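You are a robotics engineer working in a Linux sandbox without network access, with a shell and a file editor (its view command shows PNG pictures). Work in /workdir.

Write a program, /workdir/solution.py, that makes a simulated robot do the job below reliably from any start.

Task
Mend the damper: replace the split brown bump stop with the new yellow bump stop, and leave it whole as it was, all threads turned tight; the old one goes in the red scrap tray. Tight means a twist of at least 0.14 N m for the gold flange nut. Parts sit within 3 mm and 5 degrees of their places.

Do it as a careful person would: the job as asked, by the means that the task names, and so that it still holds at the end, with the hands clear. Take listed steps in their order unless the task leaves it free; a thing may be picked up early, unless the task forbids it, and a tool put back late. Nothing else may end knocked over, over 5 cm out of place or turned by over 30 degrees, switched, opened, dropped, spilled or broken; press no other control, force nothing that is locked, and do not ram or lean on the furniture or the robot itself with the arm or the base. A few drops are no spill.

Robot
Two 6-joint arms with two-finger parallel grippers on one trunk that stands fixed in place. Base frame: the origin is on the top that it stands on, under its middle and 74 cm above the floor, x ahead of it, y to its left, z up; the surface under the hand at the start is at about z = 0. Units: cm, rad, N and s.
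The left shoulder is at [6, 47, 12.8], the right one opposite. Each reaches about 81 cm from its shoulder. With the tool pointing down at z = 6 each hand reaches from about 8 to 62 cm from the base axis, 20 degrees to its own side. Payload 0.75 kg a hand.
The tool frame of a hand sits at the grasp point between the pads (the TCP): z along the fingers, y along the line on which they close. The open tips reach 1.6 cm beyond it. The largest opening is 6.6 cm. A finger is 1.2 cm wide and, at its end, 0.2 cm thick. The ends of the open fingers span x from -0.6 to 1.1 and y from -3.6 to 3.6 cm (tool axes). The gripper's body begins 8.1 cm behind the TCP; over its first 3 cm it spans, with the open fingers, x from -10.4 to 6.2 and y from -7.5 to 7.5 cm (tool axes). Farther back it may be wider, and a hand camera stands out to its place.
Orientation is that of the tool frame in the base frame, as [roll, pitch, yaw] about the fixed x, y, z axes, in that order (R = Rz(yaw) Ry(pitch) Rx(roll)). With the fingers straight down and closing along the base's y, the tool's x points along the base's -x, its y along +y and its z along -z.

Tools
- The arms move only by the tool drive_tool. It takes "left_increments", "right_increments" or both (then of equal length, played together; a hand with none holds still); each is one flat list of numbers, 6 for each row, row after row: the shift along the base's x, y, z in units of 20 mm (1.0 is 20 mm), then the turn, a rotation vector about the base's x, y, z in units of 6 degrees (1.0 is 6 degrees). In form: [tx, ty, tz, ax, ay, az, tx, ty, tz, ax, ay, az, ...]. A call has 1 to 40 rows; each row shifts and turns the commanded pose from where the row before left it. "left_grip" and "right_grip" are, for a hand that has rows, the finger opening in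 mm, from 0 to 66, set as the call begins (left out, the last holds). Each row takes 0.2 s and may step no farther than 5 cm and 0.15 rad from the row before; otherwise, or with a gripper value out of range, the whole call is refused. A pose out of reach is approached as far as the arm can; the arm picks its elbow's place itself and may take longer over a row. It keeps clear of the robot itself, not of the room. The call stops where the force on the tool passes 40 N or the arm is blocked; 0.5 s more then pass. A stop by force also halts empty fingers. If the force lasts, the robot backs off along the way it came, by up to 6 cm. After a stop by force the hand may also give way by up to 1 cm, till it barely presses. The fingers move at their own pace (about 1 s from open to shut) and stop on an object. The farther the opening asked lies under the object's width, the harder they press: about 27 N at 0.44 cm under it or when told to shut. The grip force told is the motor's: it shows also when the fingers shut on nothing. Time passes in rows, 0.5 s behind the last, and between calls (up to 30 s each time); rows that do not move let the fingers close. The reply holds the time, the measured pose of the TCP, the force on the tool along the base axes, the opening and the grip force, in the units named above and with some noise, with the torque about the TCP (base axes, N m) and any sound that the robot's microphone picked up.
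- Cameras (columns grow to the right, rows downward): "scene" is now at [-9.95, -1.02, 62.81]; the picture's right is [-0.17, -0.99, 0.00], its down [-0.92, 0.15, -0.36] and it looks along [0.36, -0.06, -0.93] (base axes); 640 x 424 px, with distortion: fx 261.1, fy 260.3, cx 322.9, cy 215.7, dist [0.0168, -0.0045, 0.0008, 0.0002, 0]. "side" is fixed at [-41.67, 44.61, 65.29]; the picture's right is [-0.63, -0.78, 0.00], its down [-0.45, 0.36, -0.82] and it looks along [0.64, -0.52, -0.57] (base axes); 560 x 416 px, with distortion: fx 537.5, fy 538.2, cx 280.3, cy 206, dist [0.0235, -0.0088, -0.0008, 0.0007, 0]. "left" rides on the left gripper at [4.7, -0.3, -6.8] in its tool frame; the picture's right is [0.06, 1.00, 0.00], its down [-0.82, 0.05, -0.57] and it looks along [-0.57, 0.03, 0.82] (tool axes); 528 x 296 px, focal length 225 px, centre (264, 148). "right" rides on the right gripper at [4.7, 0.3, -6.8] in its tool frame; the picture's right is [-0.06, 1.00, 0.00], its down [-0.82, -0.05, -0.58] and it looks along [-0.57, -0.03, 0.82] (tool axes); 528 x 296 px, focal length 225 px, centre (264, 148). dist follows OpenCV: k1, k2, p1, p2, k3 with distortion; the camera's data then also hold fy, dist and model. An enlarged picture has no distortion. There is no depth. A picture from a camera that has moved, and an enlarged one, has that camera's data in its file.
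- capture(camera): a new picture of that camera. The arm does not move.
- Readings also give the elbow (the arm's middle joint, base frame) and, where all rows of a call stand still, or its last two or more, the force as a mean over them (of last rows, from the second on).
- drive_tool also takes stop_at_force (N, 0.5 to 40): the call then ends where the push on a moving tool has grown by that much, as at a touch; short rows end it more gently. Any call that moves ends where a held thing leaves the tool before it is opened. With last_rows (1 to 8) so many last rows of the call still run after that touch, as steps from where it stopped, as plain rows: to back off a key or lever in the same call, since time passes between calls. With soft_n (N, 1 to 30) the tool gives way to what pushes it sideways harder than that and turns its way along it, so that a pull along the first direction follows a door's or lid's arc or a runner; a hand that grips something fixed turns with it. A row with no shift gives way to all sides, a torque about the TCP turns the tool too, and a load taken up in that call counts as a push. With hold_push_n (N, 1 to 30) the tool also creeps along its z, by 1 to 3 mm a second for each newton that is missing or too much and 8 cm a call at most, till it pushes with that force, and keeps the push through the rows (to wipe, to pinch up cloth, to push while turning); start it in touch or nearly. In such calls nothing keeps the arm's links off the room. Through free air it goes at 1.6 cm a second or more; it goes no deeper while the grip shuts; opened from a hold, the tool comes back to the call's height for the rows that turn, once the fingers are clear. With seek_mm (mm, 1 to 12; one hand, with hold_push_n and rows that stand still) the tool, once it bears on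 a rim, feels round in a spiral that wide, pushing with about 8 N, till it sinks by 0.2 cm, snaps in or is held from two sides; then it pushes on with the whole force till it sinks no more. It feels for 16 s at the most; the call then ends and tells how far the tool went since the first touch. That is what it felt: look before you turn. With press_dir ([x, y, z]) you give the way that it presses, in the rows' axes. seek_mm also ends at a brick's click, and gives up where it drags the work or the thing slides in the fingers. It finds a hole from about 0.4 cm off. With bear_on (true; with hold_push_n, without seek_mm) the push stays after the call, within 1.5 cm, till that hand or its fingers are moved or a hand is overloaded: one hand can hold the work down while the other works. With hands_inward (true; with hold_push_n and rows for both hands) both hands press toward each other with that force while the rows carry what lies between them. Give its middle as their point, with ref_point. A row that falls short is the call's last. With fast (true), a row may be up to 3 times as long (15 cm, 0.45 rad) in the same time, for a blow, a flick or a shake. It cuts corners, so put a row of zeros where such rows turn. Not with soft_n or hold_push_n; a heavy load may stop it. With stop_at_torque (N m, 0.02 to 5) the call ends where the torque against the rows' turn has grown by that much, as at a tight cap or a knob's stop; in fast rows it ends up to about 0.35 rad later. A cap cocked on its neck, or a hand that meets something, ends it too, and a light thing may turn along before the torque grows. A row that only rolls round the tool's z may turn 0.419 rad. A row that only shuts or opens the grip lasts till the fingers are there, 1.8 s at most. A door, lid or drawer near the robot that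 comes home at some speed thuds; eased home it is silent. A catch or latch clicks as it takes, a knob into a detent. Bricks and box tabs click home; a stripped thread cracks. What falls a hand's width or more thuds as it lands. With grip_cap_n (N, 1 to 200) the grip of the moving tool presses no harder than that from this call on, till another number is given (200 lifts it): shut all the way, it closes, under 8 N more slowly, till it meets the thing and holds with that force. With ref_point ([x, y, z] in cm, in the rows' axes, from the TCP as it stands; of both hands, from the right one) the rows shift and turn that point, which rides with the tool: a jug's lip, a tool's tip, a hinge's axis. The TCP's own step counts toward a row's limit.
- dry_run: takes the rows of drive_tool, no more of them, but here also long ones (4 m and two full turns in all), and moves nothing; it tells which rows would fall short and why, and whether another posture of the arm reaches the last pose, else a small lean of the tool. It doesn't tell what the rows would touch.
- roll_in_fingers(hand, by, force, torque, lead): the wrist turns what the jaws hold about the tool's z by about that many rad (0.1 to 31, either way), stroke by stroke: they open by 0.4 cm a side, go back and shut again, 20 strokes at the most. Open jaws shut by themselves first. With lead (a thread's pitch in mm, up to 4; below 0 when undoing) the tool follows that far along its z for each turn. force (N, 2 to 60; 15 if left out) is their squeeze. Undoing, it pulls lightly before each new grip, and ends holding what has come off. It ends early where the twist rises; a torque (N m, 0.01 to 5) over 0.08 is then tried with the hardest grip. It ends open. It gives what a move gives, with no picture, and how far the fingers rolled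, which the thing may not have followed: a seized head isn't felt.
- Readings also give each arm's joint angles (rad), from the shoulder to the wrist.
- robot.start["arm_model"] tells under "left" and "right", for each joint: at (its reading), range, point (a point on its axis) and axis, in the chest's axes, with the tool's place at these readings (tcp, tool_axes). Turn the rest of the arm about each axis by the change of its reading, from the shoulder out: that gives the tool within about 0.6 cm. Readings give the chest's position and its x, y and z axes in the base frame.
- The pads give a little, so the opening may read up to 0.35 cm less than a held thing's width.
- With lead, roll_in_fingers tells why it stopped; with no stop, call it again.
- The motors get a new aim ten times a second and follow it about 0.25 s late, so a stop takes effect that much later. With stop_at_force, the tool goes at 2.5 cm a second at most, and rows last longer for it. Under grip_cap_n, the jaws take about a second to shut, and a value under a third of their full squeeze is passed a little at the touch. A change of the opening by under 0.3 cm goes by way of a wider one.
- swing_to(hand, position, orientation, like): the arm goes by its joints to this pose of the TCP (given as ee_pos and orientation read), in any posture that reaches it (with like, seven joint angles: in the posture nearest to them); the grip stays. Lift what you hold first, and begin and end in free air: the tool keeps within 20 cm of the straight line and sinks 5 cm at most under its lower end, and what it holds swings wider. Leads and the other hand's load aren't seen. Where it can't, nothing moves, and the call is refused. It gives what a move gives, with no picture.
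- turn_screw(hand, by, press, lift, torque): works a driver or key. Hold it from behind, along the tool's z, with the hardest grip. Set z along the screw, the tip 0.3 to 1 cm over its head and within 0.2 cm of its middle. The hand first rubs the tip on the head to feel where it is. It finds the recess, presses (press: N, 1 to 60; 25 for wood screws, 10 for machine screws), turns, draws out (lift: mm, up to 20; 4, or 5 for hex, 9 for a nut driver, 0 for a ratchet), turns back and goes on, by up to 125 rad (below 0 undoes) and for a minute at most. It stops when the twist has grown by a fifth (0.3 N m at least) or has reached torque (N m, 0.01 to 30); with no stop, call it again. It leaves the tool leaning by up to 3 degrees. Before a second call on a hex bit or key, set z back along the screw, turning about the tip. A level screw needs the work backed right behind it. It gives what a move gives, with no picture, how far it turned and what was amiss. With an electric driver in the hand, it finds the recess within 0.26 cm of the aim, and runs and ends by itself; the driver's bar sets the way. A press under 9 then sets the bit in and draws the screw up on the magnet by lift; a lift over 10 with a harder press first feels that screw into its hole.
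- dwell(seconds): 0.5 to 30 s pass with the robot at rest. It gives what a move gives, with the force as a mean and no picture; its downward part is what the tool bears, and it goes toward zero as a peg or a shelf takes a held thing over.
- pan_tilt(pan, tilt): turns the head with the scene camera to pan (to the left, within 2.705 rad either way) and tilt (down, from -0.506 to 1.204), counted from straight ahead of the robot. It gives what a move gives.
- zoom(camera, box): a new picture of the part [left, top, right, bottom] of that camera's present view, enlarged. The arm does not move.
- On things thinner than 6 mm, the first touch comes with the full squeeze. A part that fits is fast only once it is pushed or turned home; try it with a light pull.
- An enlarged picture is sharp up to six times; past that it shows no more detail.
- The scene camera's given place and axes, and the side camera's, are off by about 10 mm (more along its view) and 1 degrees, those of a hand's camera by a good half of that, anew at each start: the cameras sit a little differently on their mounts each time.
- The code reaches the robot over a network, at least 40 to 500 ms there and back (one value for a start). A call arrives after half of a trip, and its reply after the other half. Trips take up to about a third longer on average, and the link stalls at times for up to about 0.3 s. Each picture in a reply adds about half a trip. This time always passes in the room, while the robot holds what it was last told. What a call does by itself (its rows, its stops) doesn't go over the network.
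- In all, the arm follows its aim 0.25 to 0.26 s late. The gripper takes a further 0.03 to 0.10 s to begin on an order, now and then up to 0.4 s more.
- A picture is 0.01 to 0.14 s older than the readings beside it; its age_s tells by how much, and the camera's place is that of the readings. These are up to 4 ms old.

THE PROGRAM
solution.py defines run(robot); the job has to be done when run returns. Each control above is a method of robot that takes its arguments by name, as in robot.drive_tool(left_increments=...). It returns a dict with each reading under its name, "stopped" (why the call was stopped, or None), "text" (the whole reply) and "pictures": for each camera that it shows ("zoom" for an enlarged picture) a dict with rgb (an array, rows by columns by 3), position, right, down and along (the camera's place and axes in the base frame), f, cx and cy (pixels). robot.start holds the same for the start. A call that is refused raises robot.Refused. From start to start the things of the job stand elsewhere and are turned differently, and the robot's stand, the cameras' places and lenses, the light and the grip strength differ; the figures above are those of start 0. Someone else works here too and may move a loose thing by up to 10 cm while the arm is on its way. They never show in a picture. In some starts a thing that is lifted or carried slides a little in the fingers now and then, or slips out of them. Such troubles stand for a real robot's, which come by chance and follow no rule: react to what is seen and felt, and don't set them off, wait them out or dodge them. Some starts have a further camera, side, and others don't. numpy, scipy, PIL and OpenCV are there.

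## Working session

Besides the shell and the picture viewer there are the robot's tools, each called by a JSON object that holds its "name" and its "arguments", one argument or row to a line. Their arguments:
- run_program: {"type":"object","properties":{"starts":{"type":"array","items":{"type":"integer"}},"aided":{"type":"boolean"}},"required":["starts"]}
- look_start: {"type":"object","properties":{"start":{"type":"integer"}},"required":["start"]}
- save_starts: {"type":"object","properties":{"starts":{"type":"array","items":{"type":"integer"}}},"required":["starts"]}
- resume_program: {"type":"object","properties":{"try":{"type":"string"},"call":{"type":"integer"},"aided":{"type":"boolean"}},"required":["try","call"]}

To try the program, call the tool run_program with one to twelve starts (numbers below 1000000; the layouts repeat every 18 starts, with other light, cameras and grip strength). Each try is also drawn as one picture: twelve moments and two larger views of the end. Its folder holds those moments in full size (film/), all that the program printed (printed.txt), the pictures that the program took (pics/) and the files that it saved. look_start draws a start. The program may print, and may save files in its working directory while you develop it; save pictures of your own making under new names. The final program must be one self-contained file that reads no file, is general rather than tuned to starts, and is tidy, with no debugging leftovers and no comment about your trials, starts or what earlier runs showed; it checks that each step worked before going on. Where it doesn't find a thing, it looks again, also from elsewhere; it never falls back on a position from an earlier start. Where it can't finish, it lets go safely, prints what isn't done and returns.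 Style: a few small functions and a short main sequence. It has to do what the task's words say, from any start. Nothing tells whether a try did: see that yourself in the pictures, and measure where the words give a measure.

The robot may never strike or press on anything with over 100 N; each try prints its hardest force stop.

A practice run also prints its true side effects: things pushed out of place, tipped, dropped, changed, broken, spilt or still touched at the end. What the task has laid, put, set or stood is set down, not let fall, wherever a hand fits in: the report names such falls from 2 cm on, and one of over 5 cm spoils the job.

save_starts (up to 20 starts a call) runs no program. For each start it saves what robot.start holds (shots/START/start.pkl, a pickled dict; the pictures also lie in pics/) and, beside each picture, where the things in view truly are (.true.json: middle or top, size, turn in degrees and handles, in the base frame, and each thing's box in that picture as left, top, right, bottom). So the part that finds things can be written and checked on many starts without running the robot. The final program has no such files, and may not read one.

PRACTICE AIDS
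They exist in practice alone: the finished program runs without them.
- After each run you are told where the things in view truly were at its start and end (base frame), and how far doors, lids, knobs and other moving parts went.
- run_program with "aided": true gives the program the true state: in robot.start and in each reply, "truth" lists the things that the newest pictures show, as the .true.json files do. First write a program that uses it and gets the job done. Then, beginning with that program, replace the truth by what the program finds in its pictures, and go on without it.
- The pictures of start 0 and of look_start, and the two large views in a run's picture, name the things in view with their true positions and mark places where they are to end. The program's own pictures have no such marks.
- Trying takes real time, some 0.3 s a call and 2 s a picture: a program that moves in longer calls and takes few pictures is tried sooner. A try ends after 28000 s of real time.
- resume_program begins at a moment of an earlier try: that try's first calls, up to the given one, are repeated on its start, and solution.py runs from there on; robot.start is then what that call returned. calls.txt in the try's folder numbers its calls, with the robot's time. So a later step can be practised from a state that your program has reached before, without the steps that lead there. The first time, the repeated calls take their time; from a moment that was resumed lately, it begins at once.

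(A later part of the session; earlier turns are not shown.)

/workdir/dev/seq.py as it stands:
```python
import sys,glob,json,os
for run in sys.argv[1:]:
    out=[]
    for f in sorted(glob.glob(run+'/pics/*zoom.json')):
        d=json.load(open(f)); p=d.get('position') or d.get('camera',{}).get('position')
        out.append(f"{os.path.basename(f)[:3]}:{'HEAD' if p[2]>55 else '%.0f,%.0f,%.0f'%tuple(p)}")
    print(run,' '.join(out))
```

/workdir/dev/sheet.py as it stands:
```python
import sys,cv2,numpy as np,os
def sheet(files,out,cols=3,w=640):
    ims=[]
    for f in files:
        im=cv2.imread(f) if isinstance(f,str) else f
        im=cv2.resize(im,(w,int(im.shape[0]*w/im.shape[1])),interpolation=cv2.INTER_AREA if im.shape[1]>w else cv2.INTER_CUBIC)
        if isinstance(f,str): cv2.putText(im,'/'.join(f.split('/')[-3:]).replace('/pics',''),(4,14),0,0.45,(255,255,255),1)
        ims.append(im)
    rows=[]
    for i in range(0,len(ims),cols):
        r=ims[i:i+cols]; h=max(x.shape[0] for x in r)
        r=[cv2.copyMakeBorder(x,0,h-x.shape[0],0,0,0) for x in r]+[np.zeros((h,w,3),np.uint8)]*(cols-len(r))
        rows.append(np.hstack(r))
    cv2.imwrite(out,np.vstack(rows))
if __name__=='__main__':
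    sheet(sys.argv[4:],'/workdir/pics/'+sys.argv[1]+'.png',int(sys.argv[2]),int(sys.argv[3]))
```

```bash
cd /workdir; python3 dev/seq.py runs/047_start131 runs/047_start133 runs/047_start125 | fold -w 200; ls runs/047_start125/film
```

```text
runs/047_start131 003:22,23,33 007:22,-23,33 008:HEAD 009:HEAD 011:14,-3,29 015:15,-4,29 017:HEAD 018:HEAD 019:HEAD 020:HEAD 025:18,-5,26 029:18,-4,22 030:18,-4,22 037:21,-1,20 053:21,-1,20 063:21,-1,
20 075:21,-1,20 086:22,-1,20 099:21,-1,20 115:22,-1,20 127:21,-1,20 133:HEAD 138:21,-16,18 140:21,-16,12 147:21,-16,14 152:16,-4,27 153:16,-4,27 154:16,-4,27 156:18,-4,23 159:18,-4,20 166:HEAD 172:6,-
15,17 174:6,-15,13 181:6,-15,14 187:18,4,25 189:18,3,25 191:19,-0,18 194:20,-1,15 203:19,21,20 205:18,20,20 207:18,19,15 214:18,20,17 217:HEAD 221:23,-1,20 223:23,-1,19 227:23,-1,16 229:23,-1,13 243:1
8,-5,26 244:18,-5,26 251:18,-4,23 252:18,-4,23 254:18,-4,21 256:18,-4,19 258:18,-5,16 261:18,-5,14 263:18,-4,13 265:18,-4,13 271:16,-4,23 272:16,-4,23 277:6,-16,19 279:6,-15,18 281:6,-15,14 284:8,-13,
11 293:15,-5,24 295:20,-9,24 297:HEAD 298:HEAD 303:9,-16,18 305:9,-15,16 307:10,-15,13 309:10,-15,10 314:18,-5,24 315:18,-5,24 321:17,-5,21 322:17,-5,21 324:17,-5,20 327:17,-5,18 329:17,-5,16 331:17,-
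5,16 337:15,-4,23 338:15,-4,23 344:21,-16,18 347:21,-16,17 349:21,-16,13 351:21,-16,11 356:18,-5,24 357:18,-5,24 362:26,-1,21 363:26,-1,21 369:26,-2,21 370:26,-2,21 372:26,-2,20 374:26,-2,20 388:28,-4
,20 393:27,-4,20 404:27,-4,20 416:27,-4,20 424:27,-4,20 438:27,-4,19 441:27,-4,19 451:27,-4,19 461:27,-3,19 477:15,-4,22 478:15,-4,22
runs/047_start133 003:22,23,33 007:22,-23,33 008:HEAD 009:HEAD 010:HEAD 014:10,-5,29 016:10,-4,29 019:HEAD 020:HEAD 021:HEAD 022:HEAD 027:13,-4,26 030:13,-4,22 031:13,-4,22 044:16,-0,19 049:15,-1,19 0
59:15,-1,20 071:15,-1,20 086:15,-1,20 102:15,-1,20 114:15,-1,20 129:15,-1,20 131:15,-1,20 142:10,-4,24 145:10,-4,22 146:10,-4,22 150:13,-5,27 153:13,-4,23 154:13,-4,23 162:16,-0,20 168:15,-1,20 178:15
,-1,20 184:HEAD 187:22,-21,18 189:22,-20,12 196:21,-21,14 202:10,-5,25 204:10,-4,26 205:10,-4,26 207:13,-4,23 209:13,-4,19 219:HEAD 225:-1,-20,17 227:-1,-20,12 234:-1,-21,15 239:11,-4,26 241:10,-5,26 
244:13,-5,18 246:13,-5,16 253:15,19,20 254:15,19,20 256:15,19,15 262:15,19,17 266:HEAD 270:4,-7,21 272:4,-8,19 274:4,-8,16 283:10,-5,24 285:15,-8,24 287:HEAD 288:HEAD 293:17,12,15 299:11,6,19 301:11,5
,15 304:11,3,13 308:HEAD 315:22,4,15 317:22,4,10 322:18,6,11 329:25,0,21 333:24,-0,19 337:24,0,16 339:24,0,13 345:13,-4,26 346:13,-4,26 350:13,-4,23 351:13,-4,23 353:13,-4,21 355:13,-4,19 357:13,-4,19
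 360:13,-4,15 362:13,-4,14 364:13,-4,13 366:13,-4,13 371:9,-4,23 372:9,-4,23 376:-1,-21,19 379:-1,-20,17 381:-1,-20,14 383:-1,-20,11 388:12,-4,24 389:12,-4,24 392:13,-4,21 393:13,-4,21 395:13,-4,19 39
7:13,-4,17 399:13,-4,17 406:10,-4,23 407:10,-4,23 411:12,-20,18 413:13,-19,17 415:13,-19,13 417:13,-19,10 422:13,-5,23 423:13,-5,23 428:20,-1,21 429:20,-1,21 434:20,-1,21 435:20,-1,21 437:20,-1,20 439
:20,-1,20 447:22,-3,20 453:21,-3,20 466:22,-3,20 468:22,-3,20 482:21,-3,20 496:21,-3,20 505:21,-3,20 517:22,-3,20 526:21,-3,19 545:9,-5,22 546:9,-5,22
runs/047_start125 003:22,23,33 007:22,-23,33 008:HEAD 009:HEAD 013:11,-10,29 015:11,-10,29 017:HEAD 018:HEAD 020:HEAD 021:HEAD 026:13,-9,26 029:14,-10,22 030:14,-10,22 037:16,-6,19 041:16,-5,19 051:16
,-5,19 061:16,-5,19 072:16,-5,19 082:16,-5,20 092:16,-5,20 103:16,-5,20 118:16,-5,20 125:HEAD 128:7,-14,18 130:7,-13,12 138:7,-14,14 144:10,-10,25 146:10,-10,26 147:10,-10,26 149:14,-9,23 151:14,-10,1
9 156:HEAD 160:8,-25,18 163:9,-25,12 171:8,-25,14 178:15,2,23 180:14,2,23 183:15,-3,17 186:15,-4,14 194:13,16,20 197:13,16,19 199:13,15,14 206:12,16,16 209:HEAD 213:21,-15,21 215:20,-16,19 217:20,-15,
16 220:20,-15,13 225:13,-10,26 226:13,-10,26 229:14,-10,23 230:14,-10,23 239:14,-10,23 240:14,-10,23 248:14,-10,23 249:14,-10,23 251:14,-10,21 254:14,-10,19 256:14,-10,16 258:14,-10,14 260:14,-10,13 2
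62:14,-10,13 270:10,-10,22 271:10,-10,22 275:8,-25,19 277:9,-25,17 279:9,-25,14 281:9,-25,11 291:13,-10,24 292:13,-10,24 295:13,-9,21 296:13,-9,21 298:13,-10,19 300:13,-10,17 302:13,-10,17 310:10,-10,
22 311:10,-10,22 316:7,-14,18 318:7,-13,16 320:7,-13,13 322:7,-13,10 331:13,-9,23 332:13,-9,23 338:21,-6,21 339:21,-6,21 345:21,-6,21 346:21,-6,21 348:21,-5,20 350:21,-5,19 356:HEAD 361:7,-14,17 363:7
,-14,12 369:7,-14,14 376:10,-10,24 378:15,-13,24 380:HEAD 381:HEAD 385:0,-15,18 391:8,-14,17 393:8,-14,13 395:8,-14,10 401:13,-10,23 402:13,-10,23 406:21,-6,21 407:21,-6,20 411:21,-6,21 412:21,-6,21 4
15:21,-5,20 417:21,-6,19 419:21,-6,19 421:21,-6,19 423:21,-6,19 425:21,-6,19 434:10,-10,22 435:10,-10,22 438:15,-2,26 439:15,-2,26 440:15,-2,26 442:17,-5,22 444:17,-5,19 454:10,-10,22 455:10,-10,22 45
9:10,-9,25 460:10,-9,25 461:10,-9,25 464:13,-9,22 466:14,-10,19 477:10,-10,22 478:10,-10,22 482:13,-9,27 485:14,-10,23 486:14,-10,23 498:23,-9,20 502:23,-9,20 511:22,-7,20 524:22,-7,20 527:22,-7,20 53
6:22,-7,20 544:22,-7,20 553:22,-7,20 562:22,-7,19 587:10,-9,22 588:10,-9,22
00_0s.png
01_33s.png
02_58s.png
03_98s.png
04_127s.png
05_176s.png
06_221s.png
07_304s.png
08_376s.png
09_523s.png
10_621s.png
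11_731s.png
```

View /workdir/runs/047_start133/film.png

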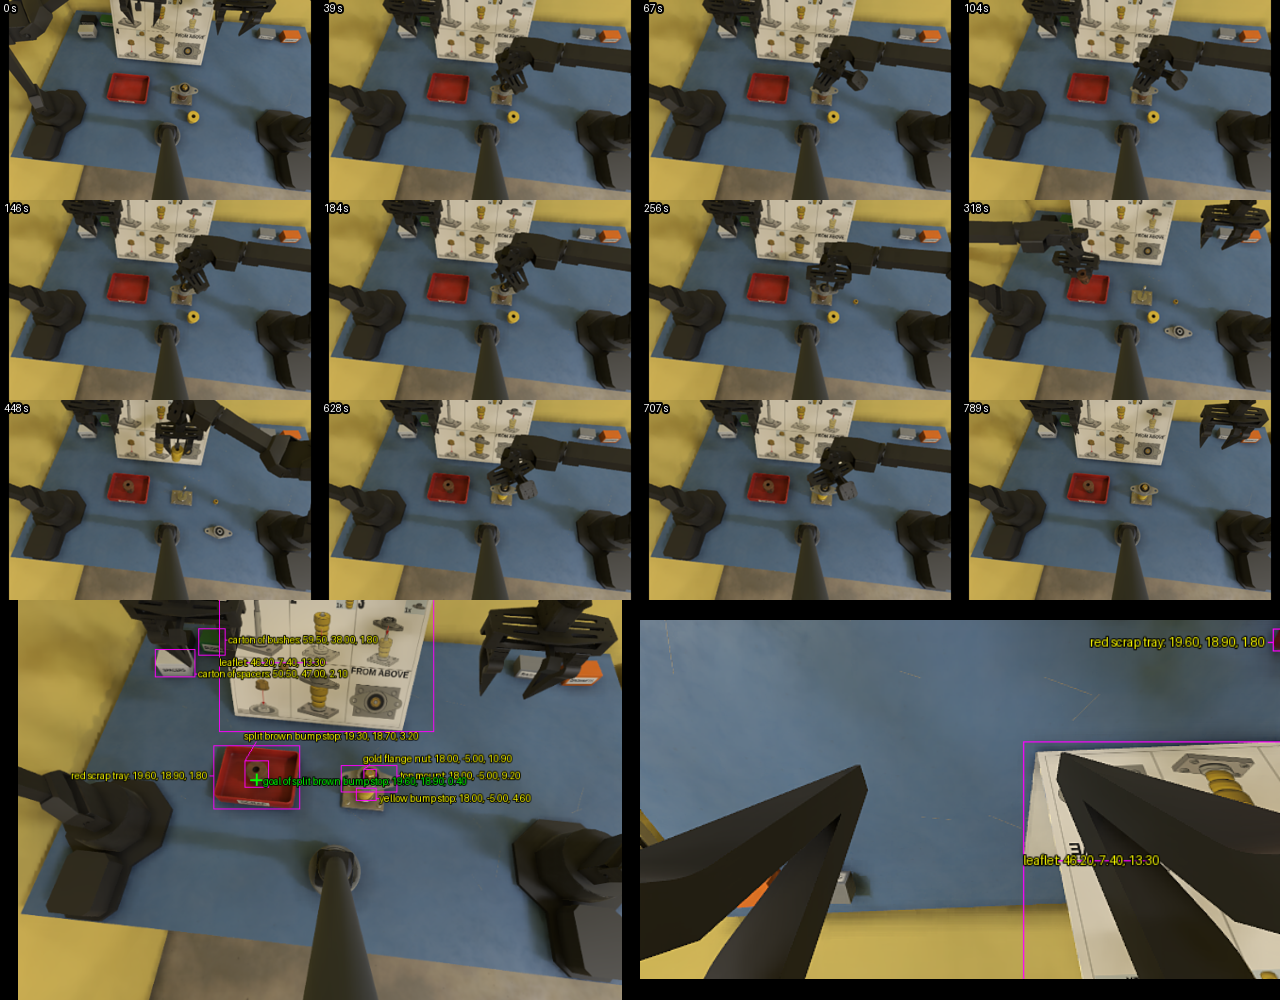

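```bash
cd /workdir && A=runs/047_start133/pics; B=runs/047_start131/pics; C=runs/047_start125/pics; python3 dev/sheet.py a 4 480 $A/114_zoom.png $A/129_zoom.png $A/131_zoom.png $A/146_zoom.png $A/272_zoom.png $A/274_zoom.png $A/288_zoom.png $A/322_zoom.png $B/279_zoom.png $B/281_zoom.png $B/284_zoom.png $B/298_zoom.png $C/350_zoom.png $C/412_zoom.png $C/417_zoom.png $C/419_zoom.png $C/425_zoom.png $C/435_zoom.png $C/455_zoom.png $C/588_zoom.png
```

```text
(no output)
```

View /workdir/pics/a.png

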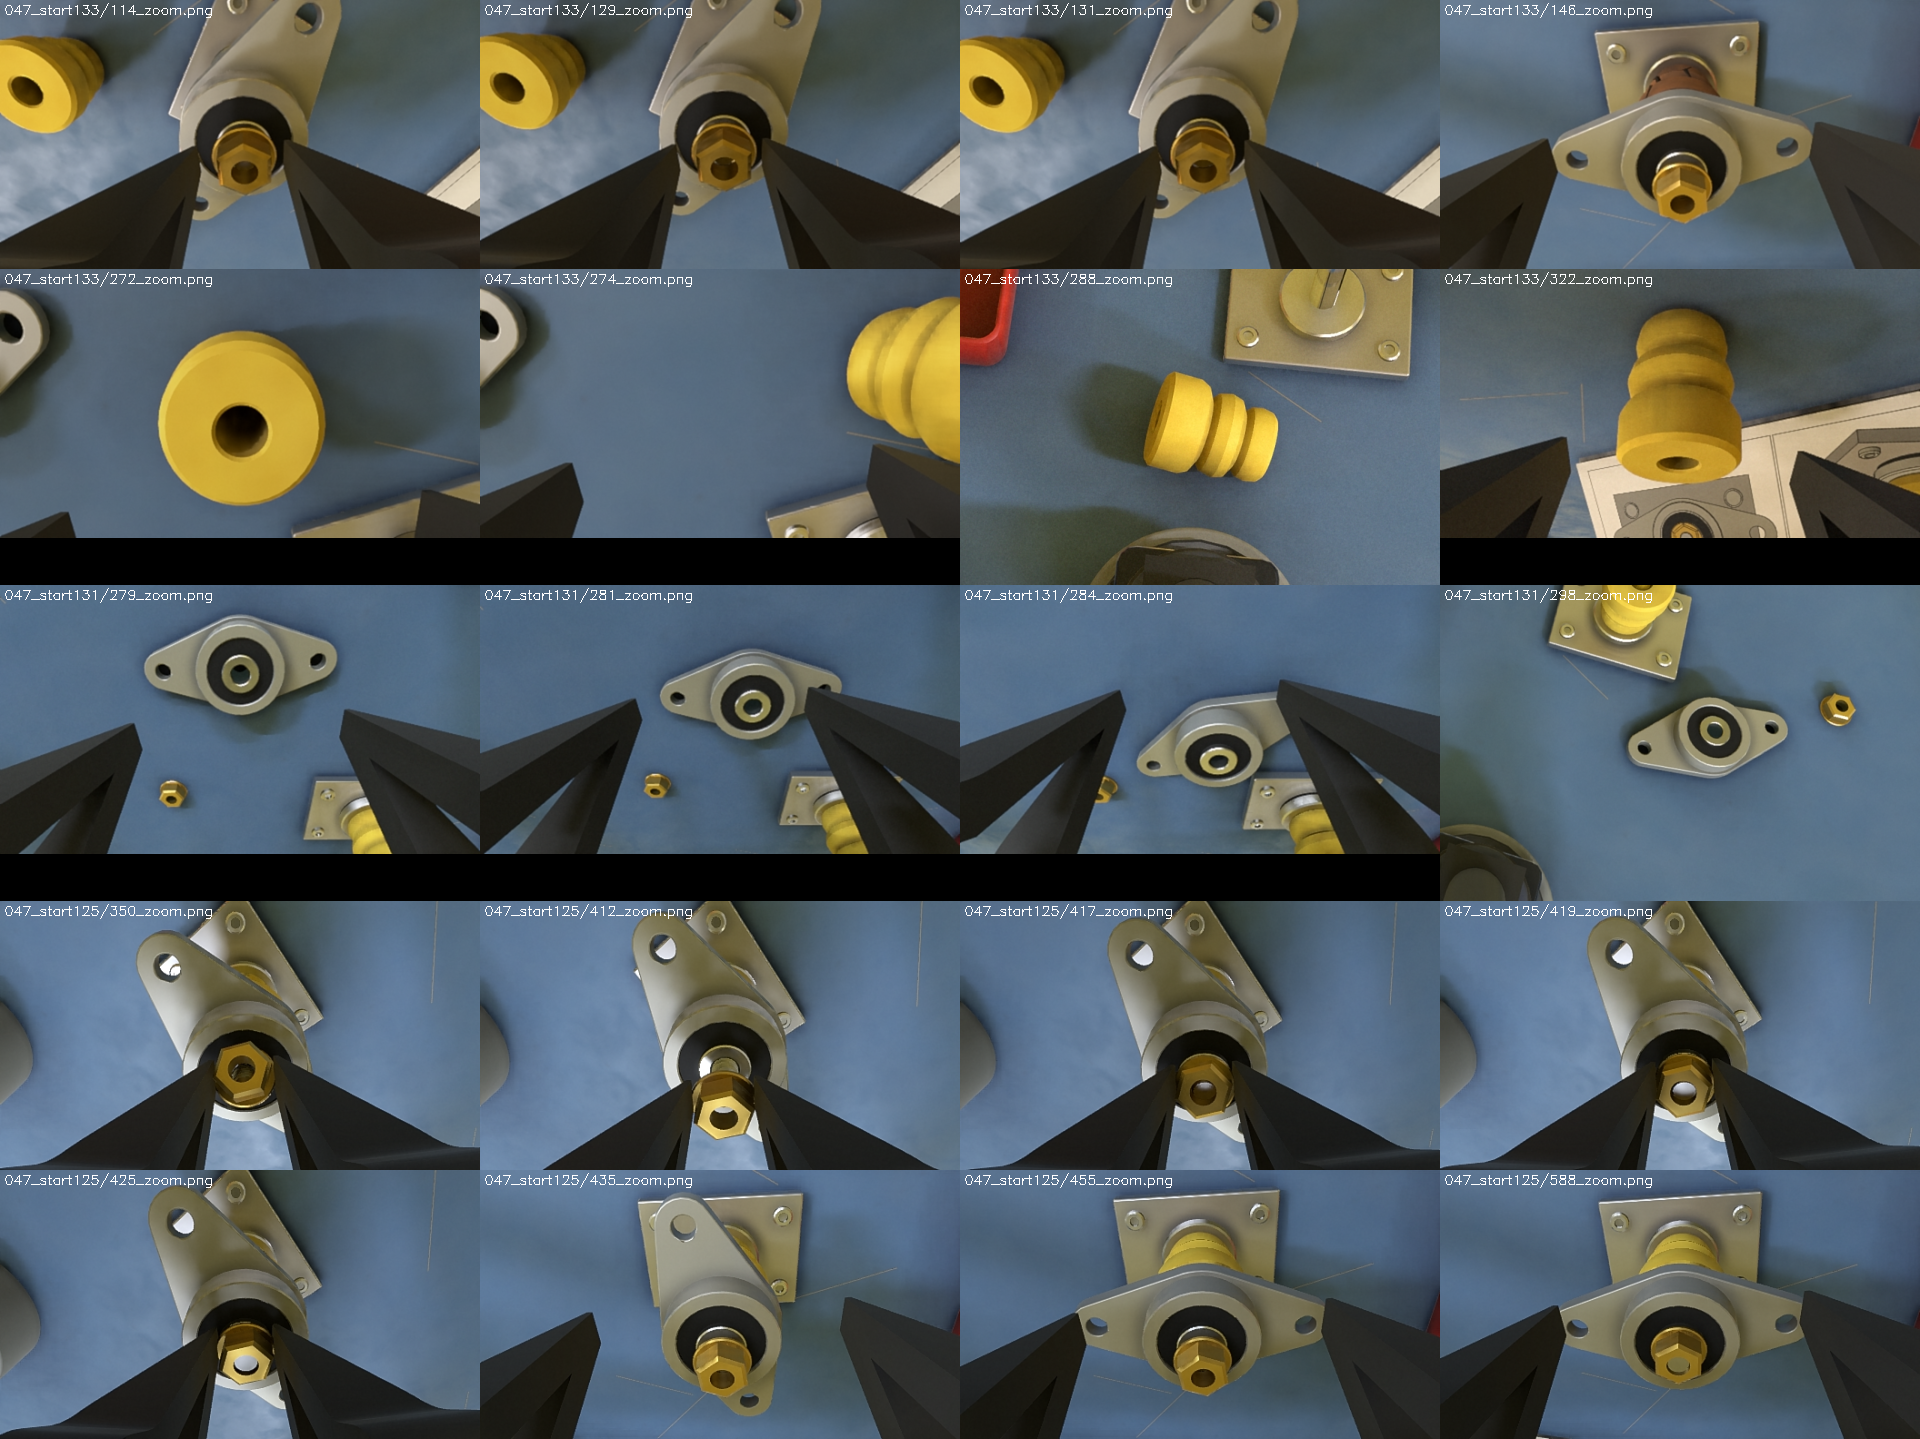

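```bash
cd /workdir && cmp solution.py runs/047_start135/solution.py && cmp solution.py dev/plain_v9.py && echo same; grep -nE "trace|truth|pickle|imwrite|open\(['\"f]|start [0-9]|runs?/" solution.py; grep -n "^import\|^from" solution.py; cat runs/047_start*/printed.txt | grep -c "Not done"
```

```text
same
2:from collections import namedtuple
3:from itertools import product
5:import cv2
6:import numpy as np
7:from scipy.optimize import least_squares
8:from scipy.spatial.transform import Rotation
0
```

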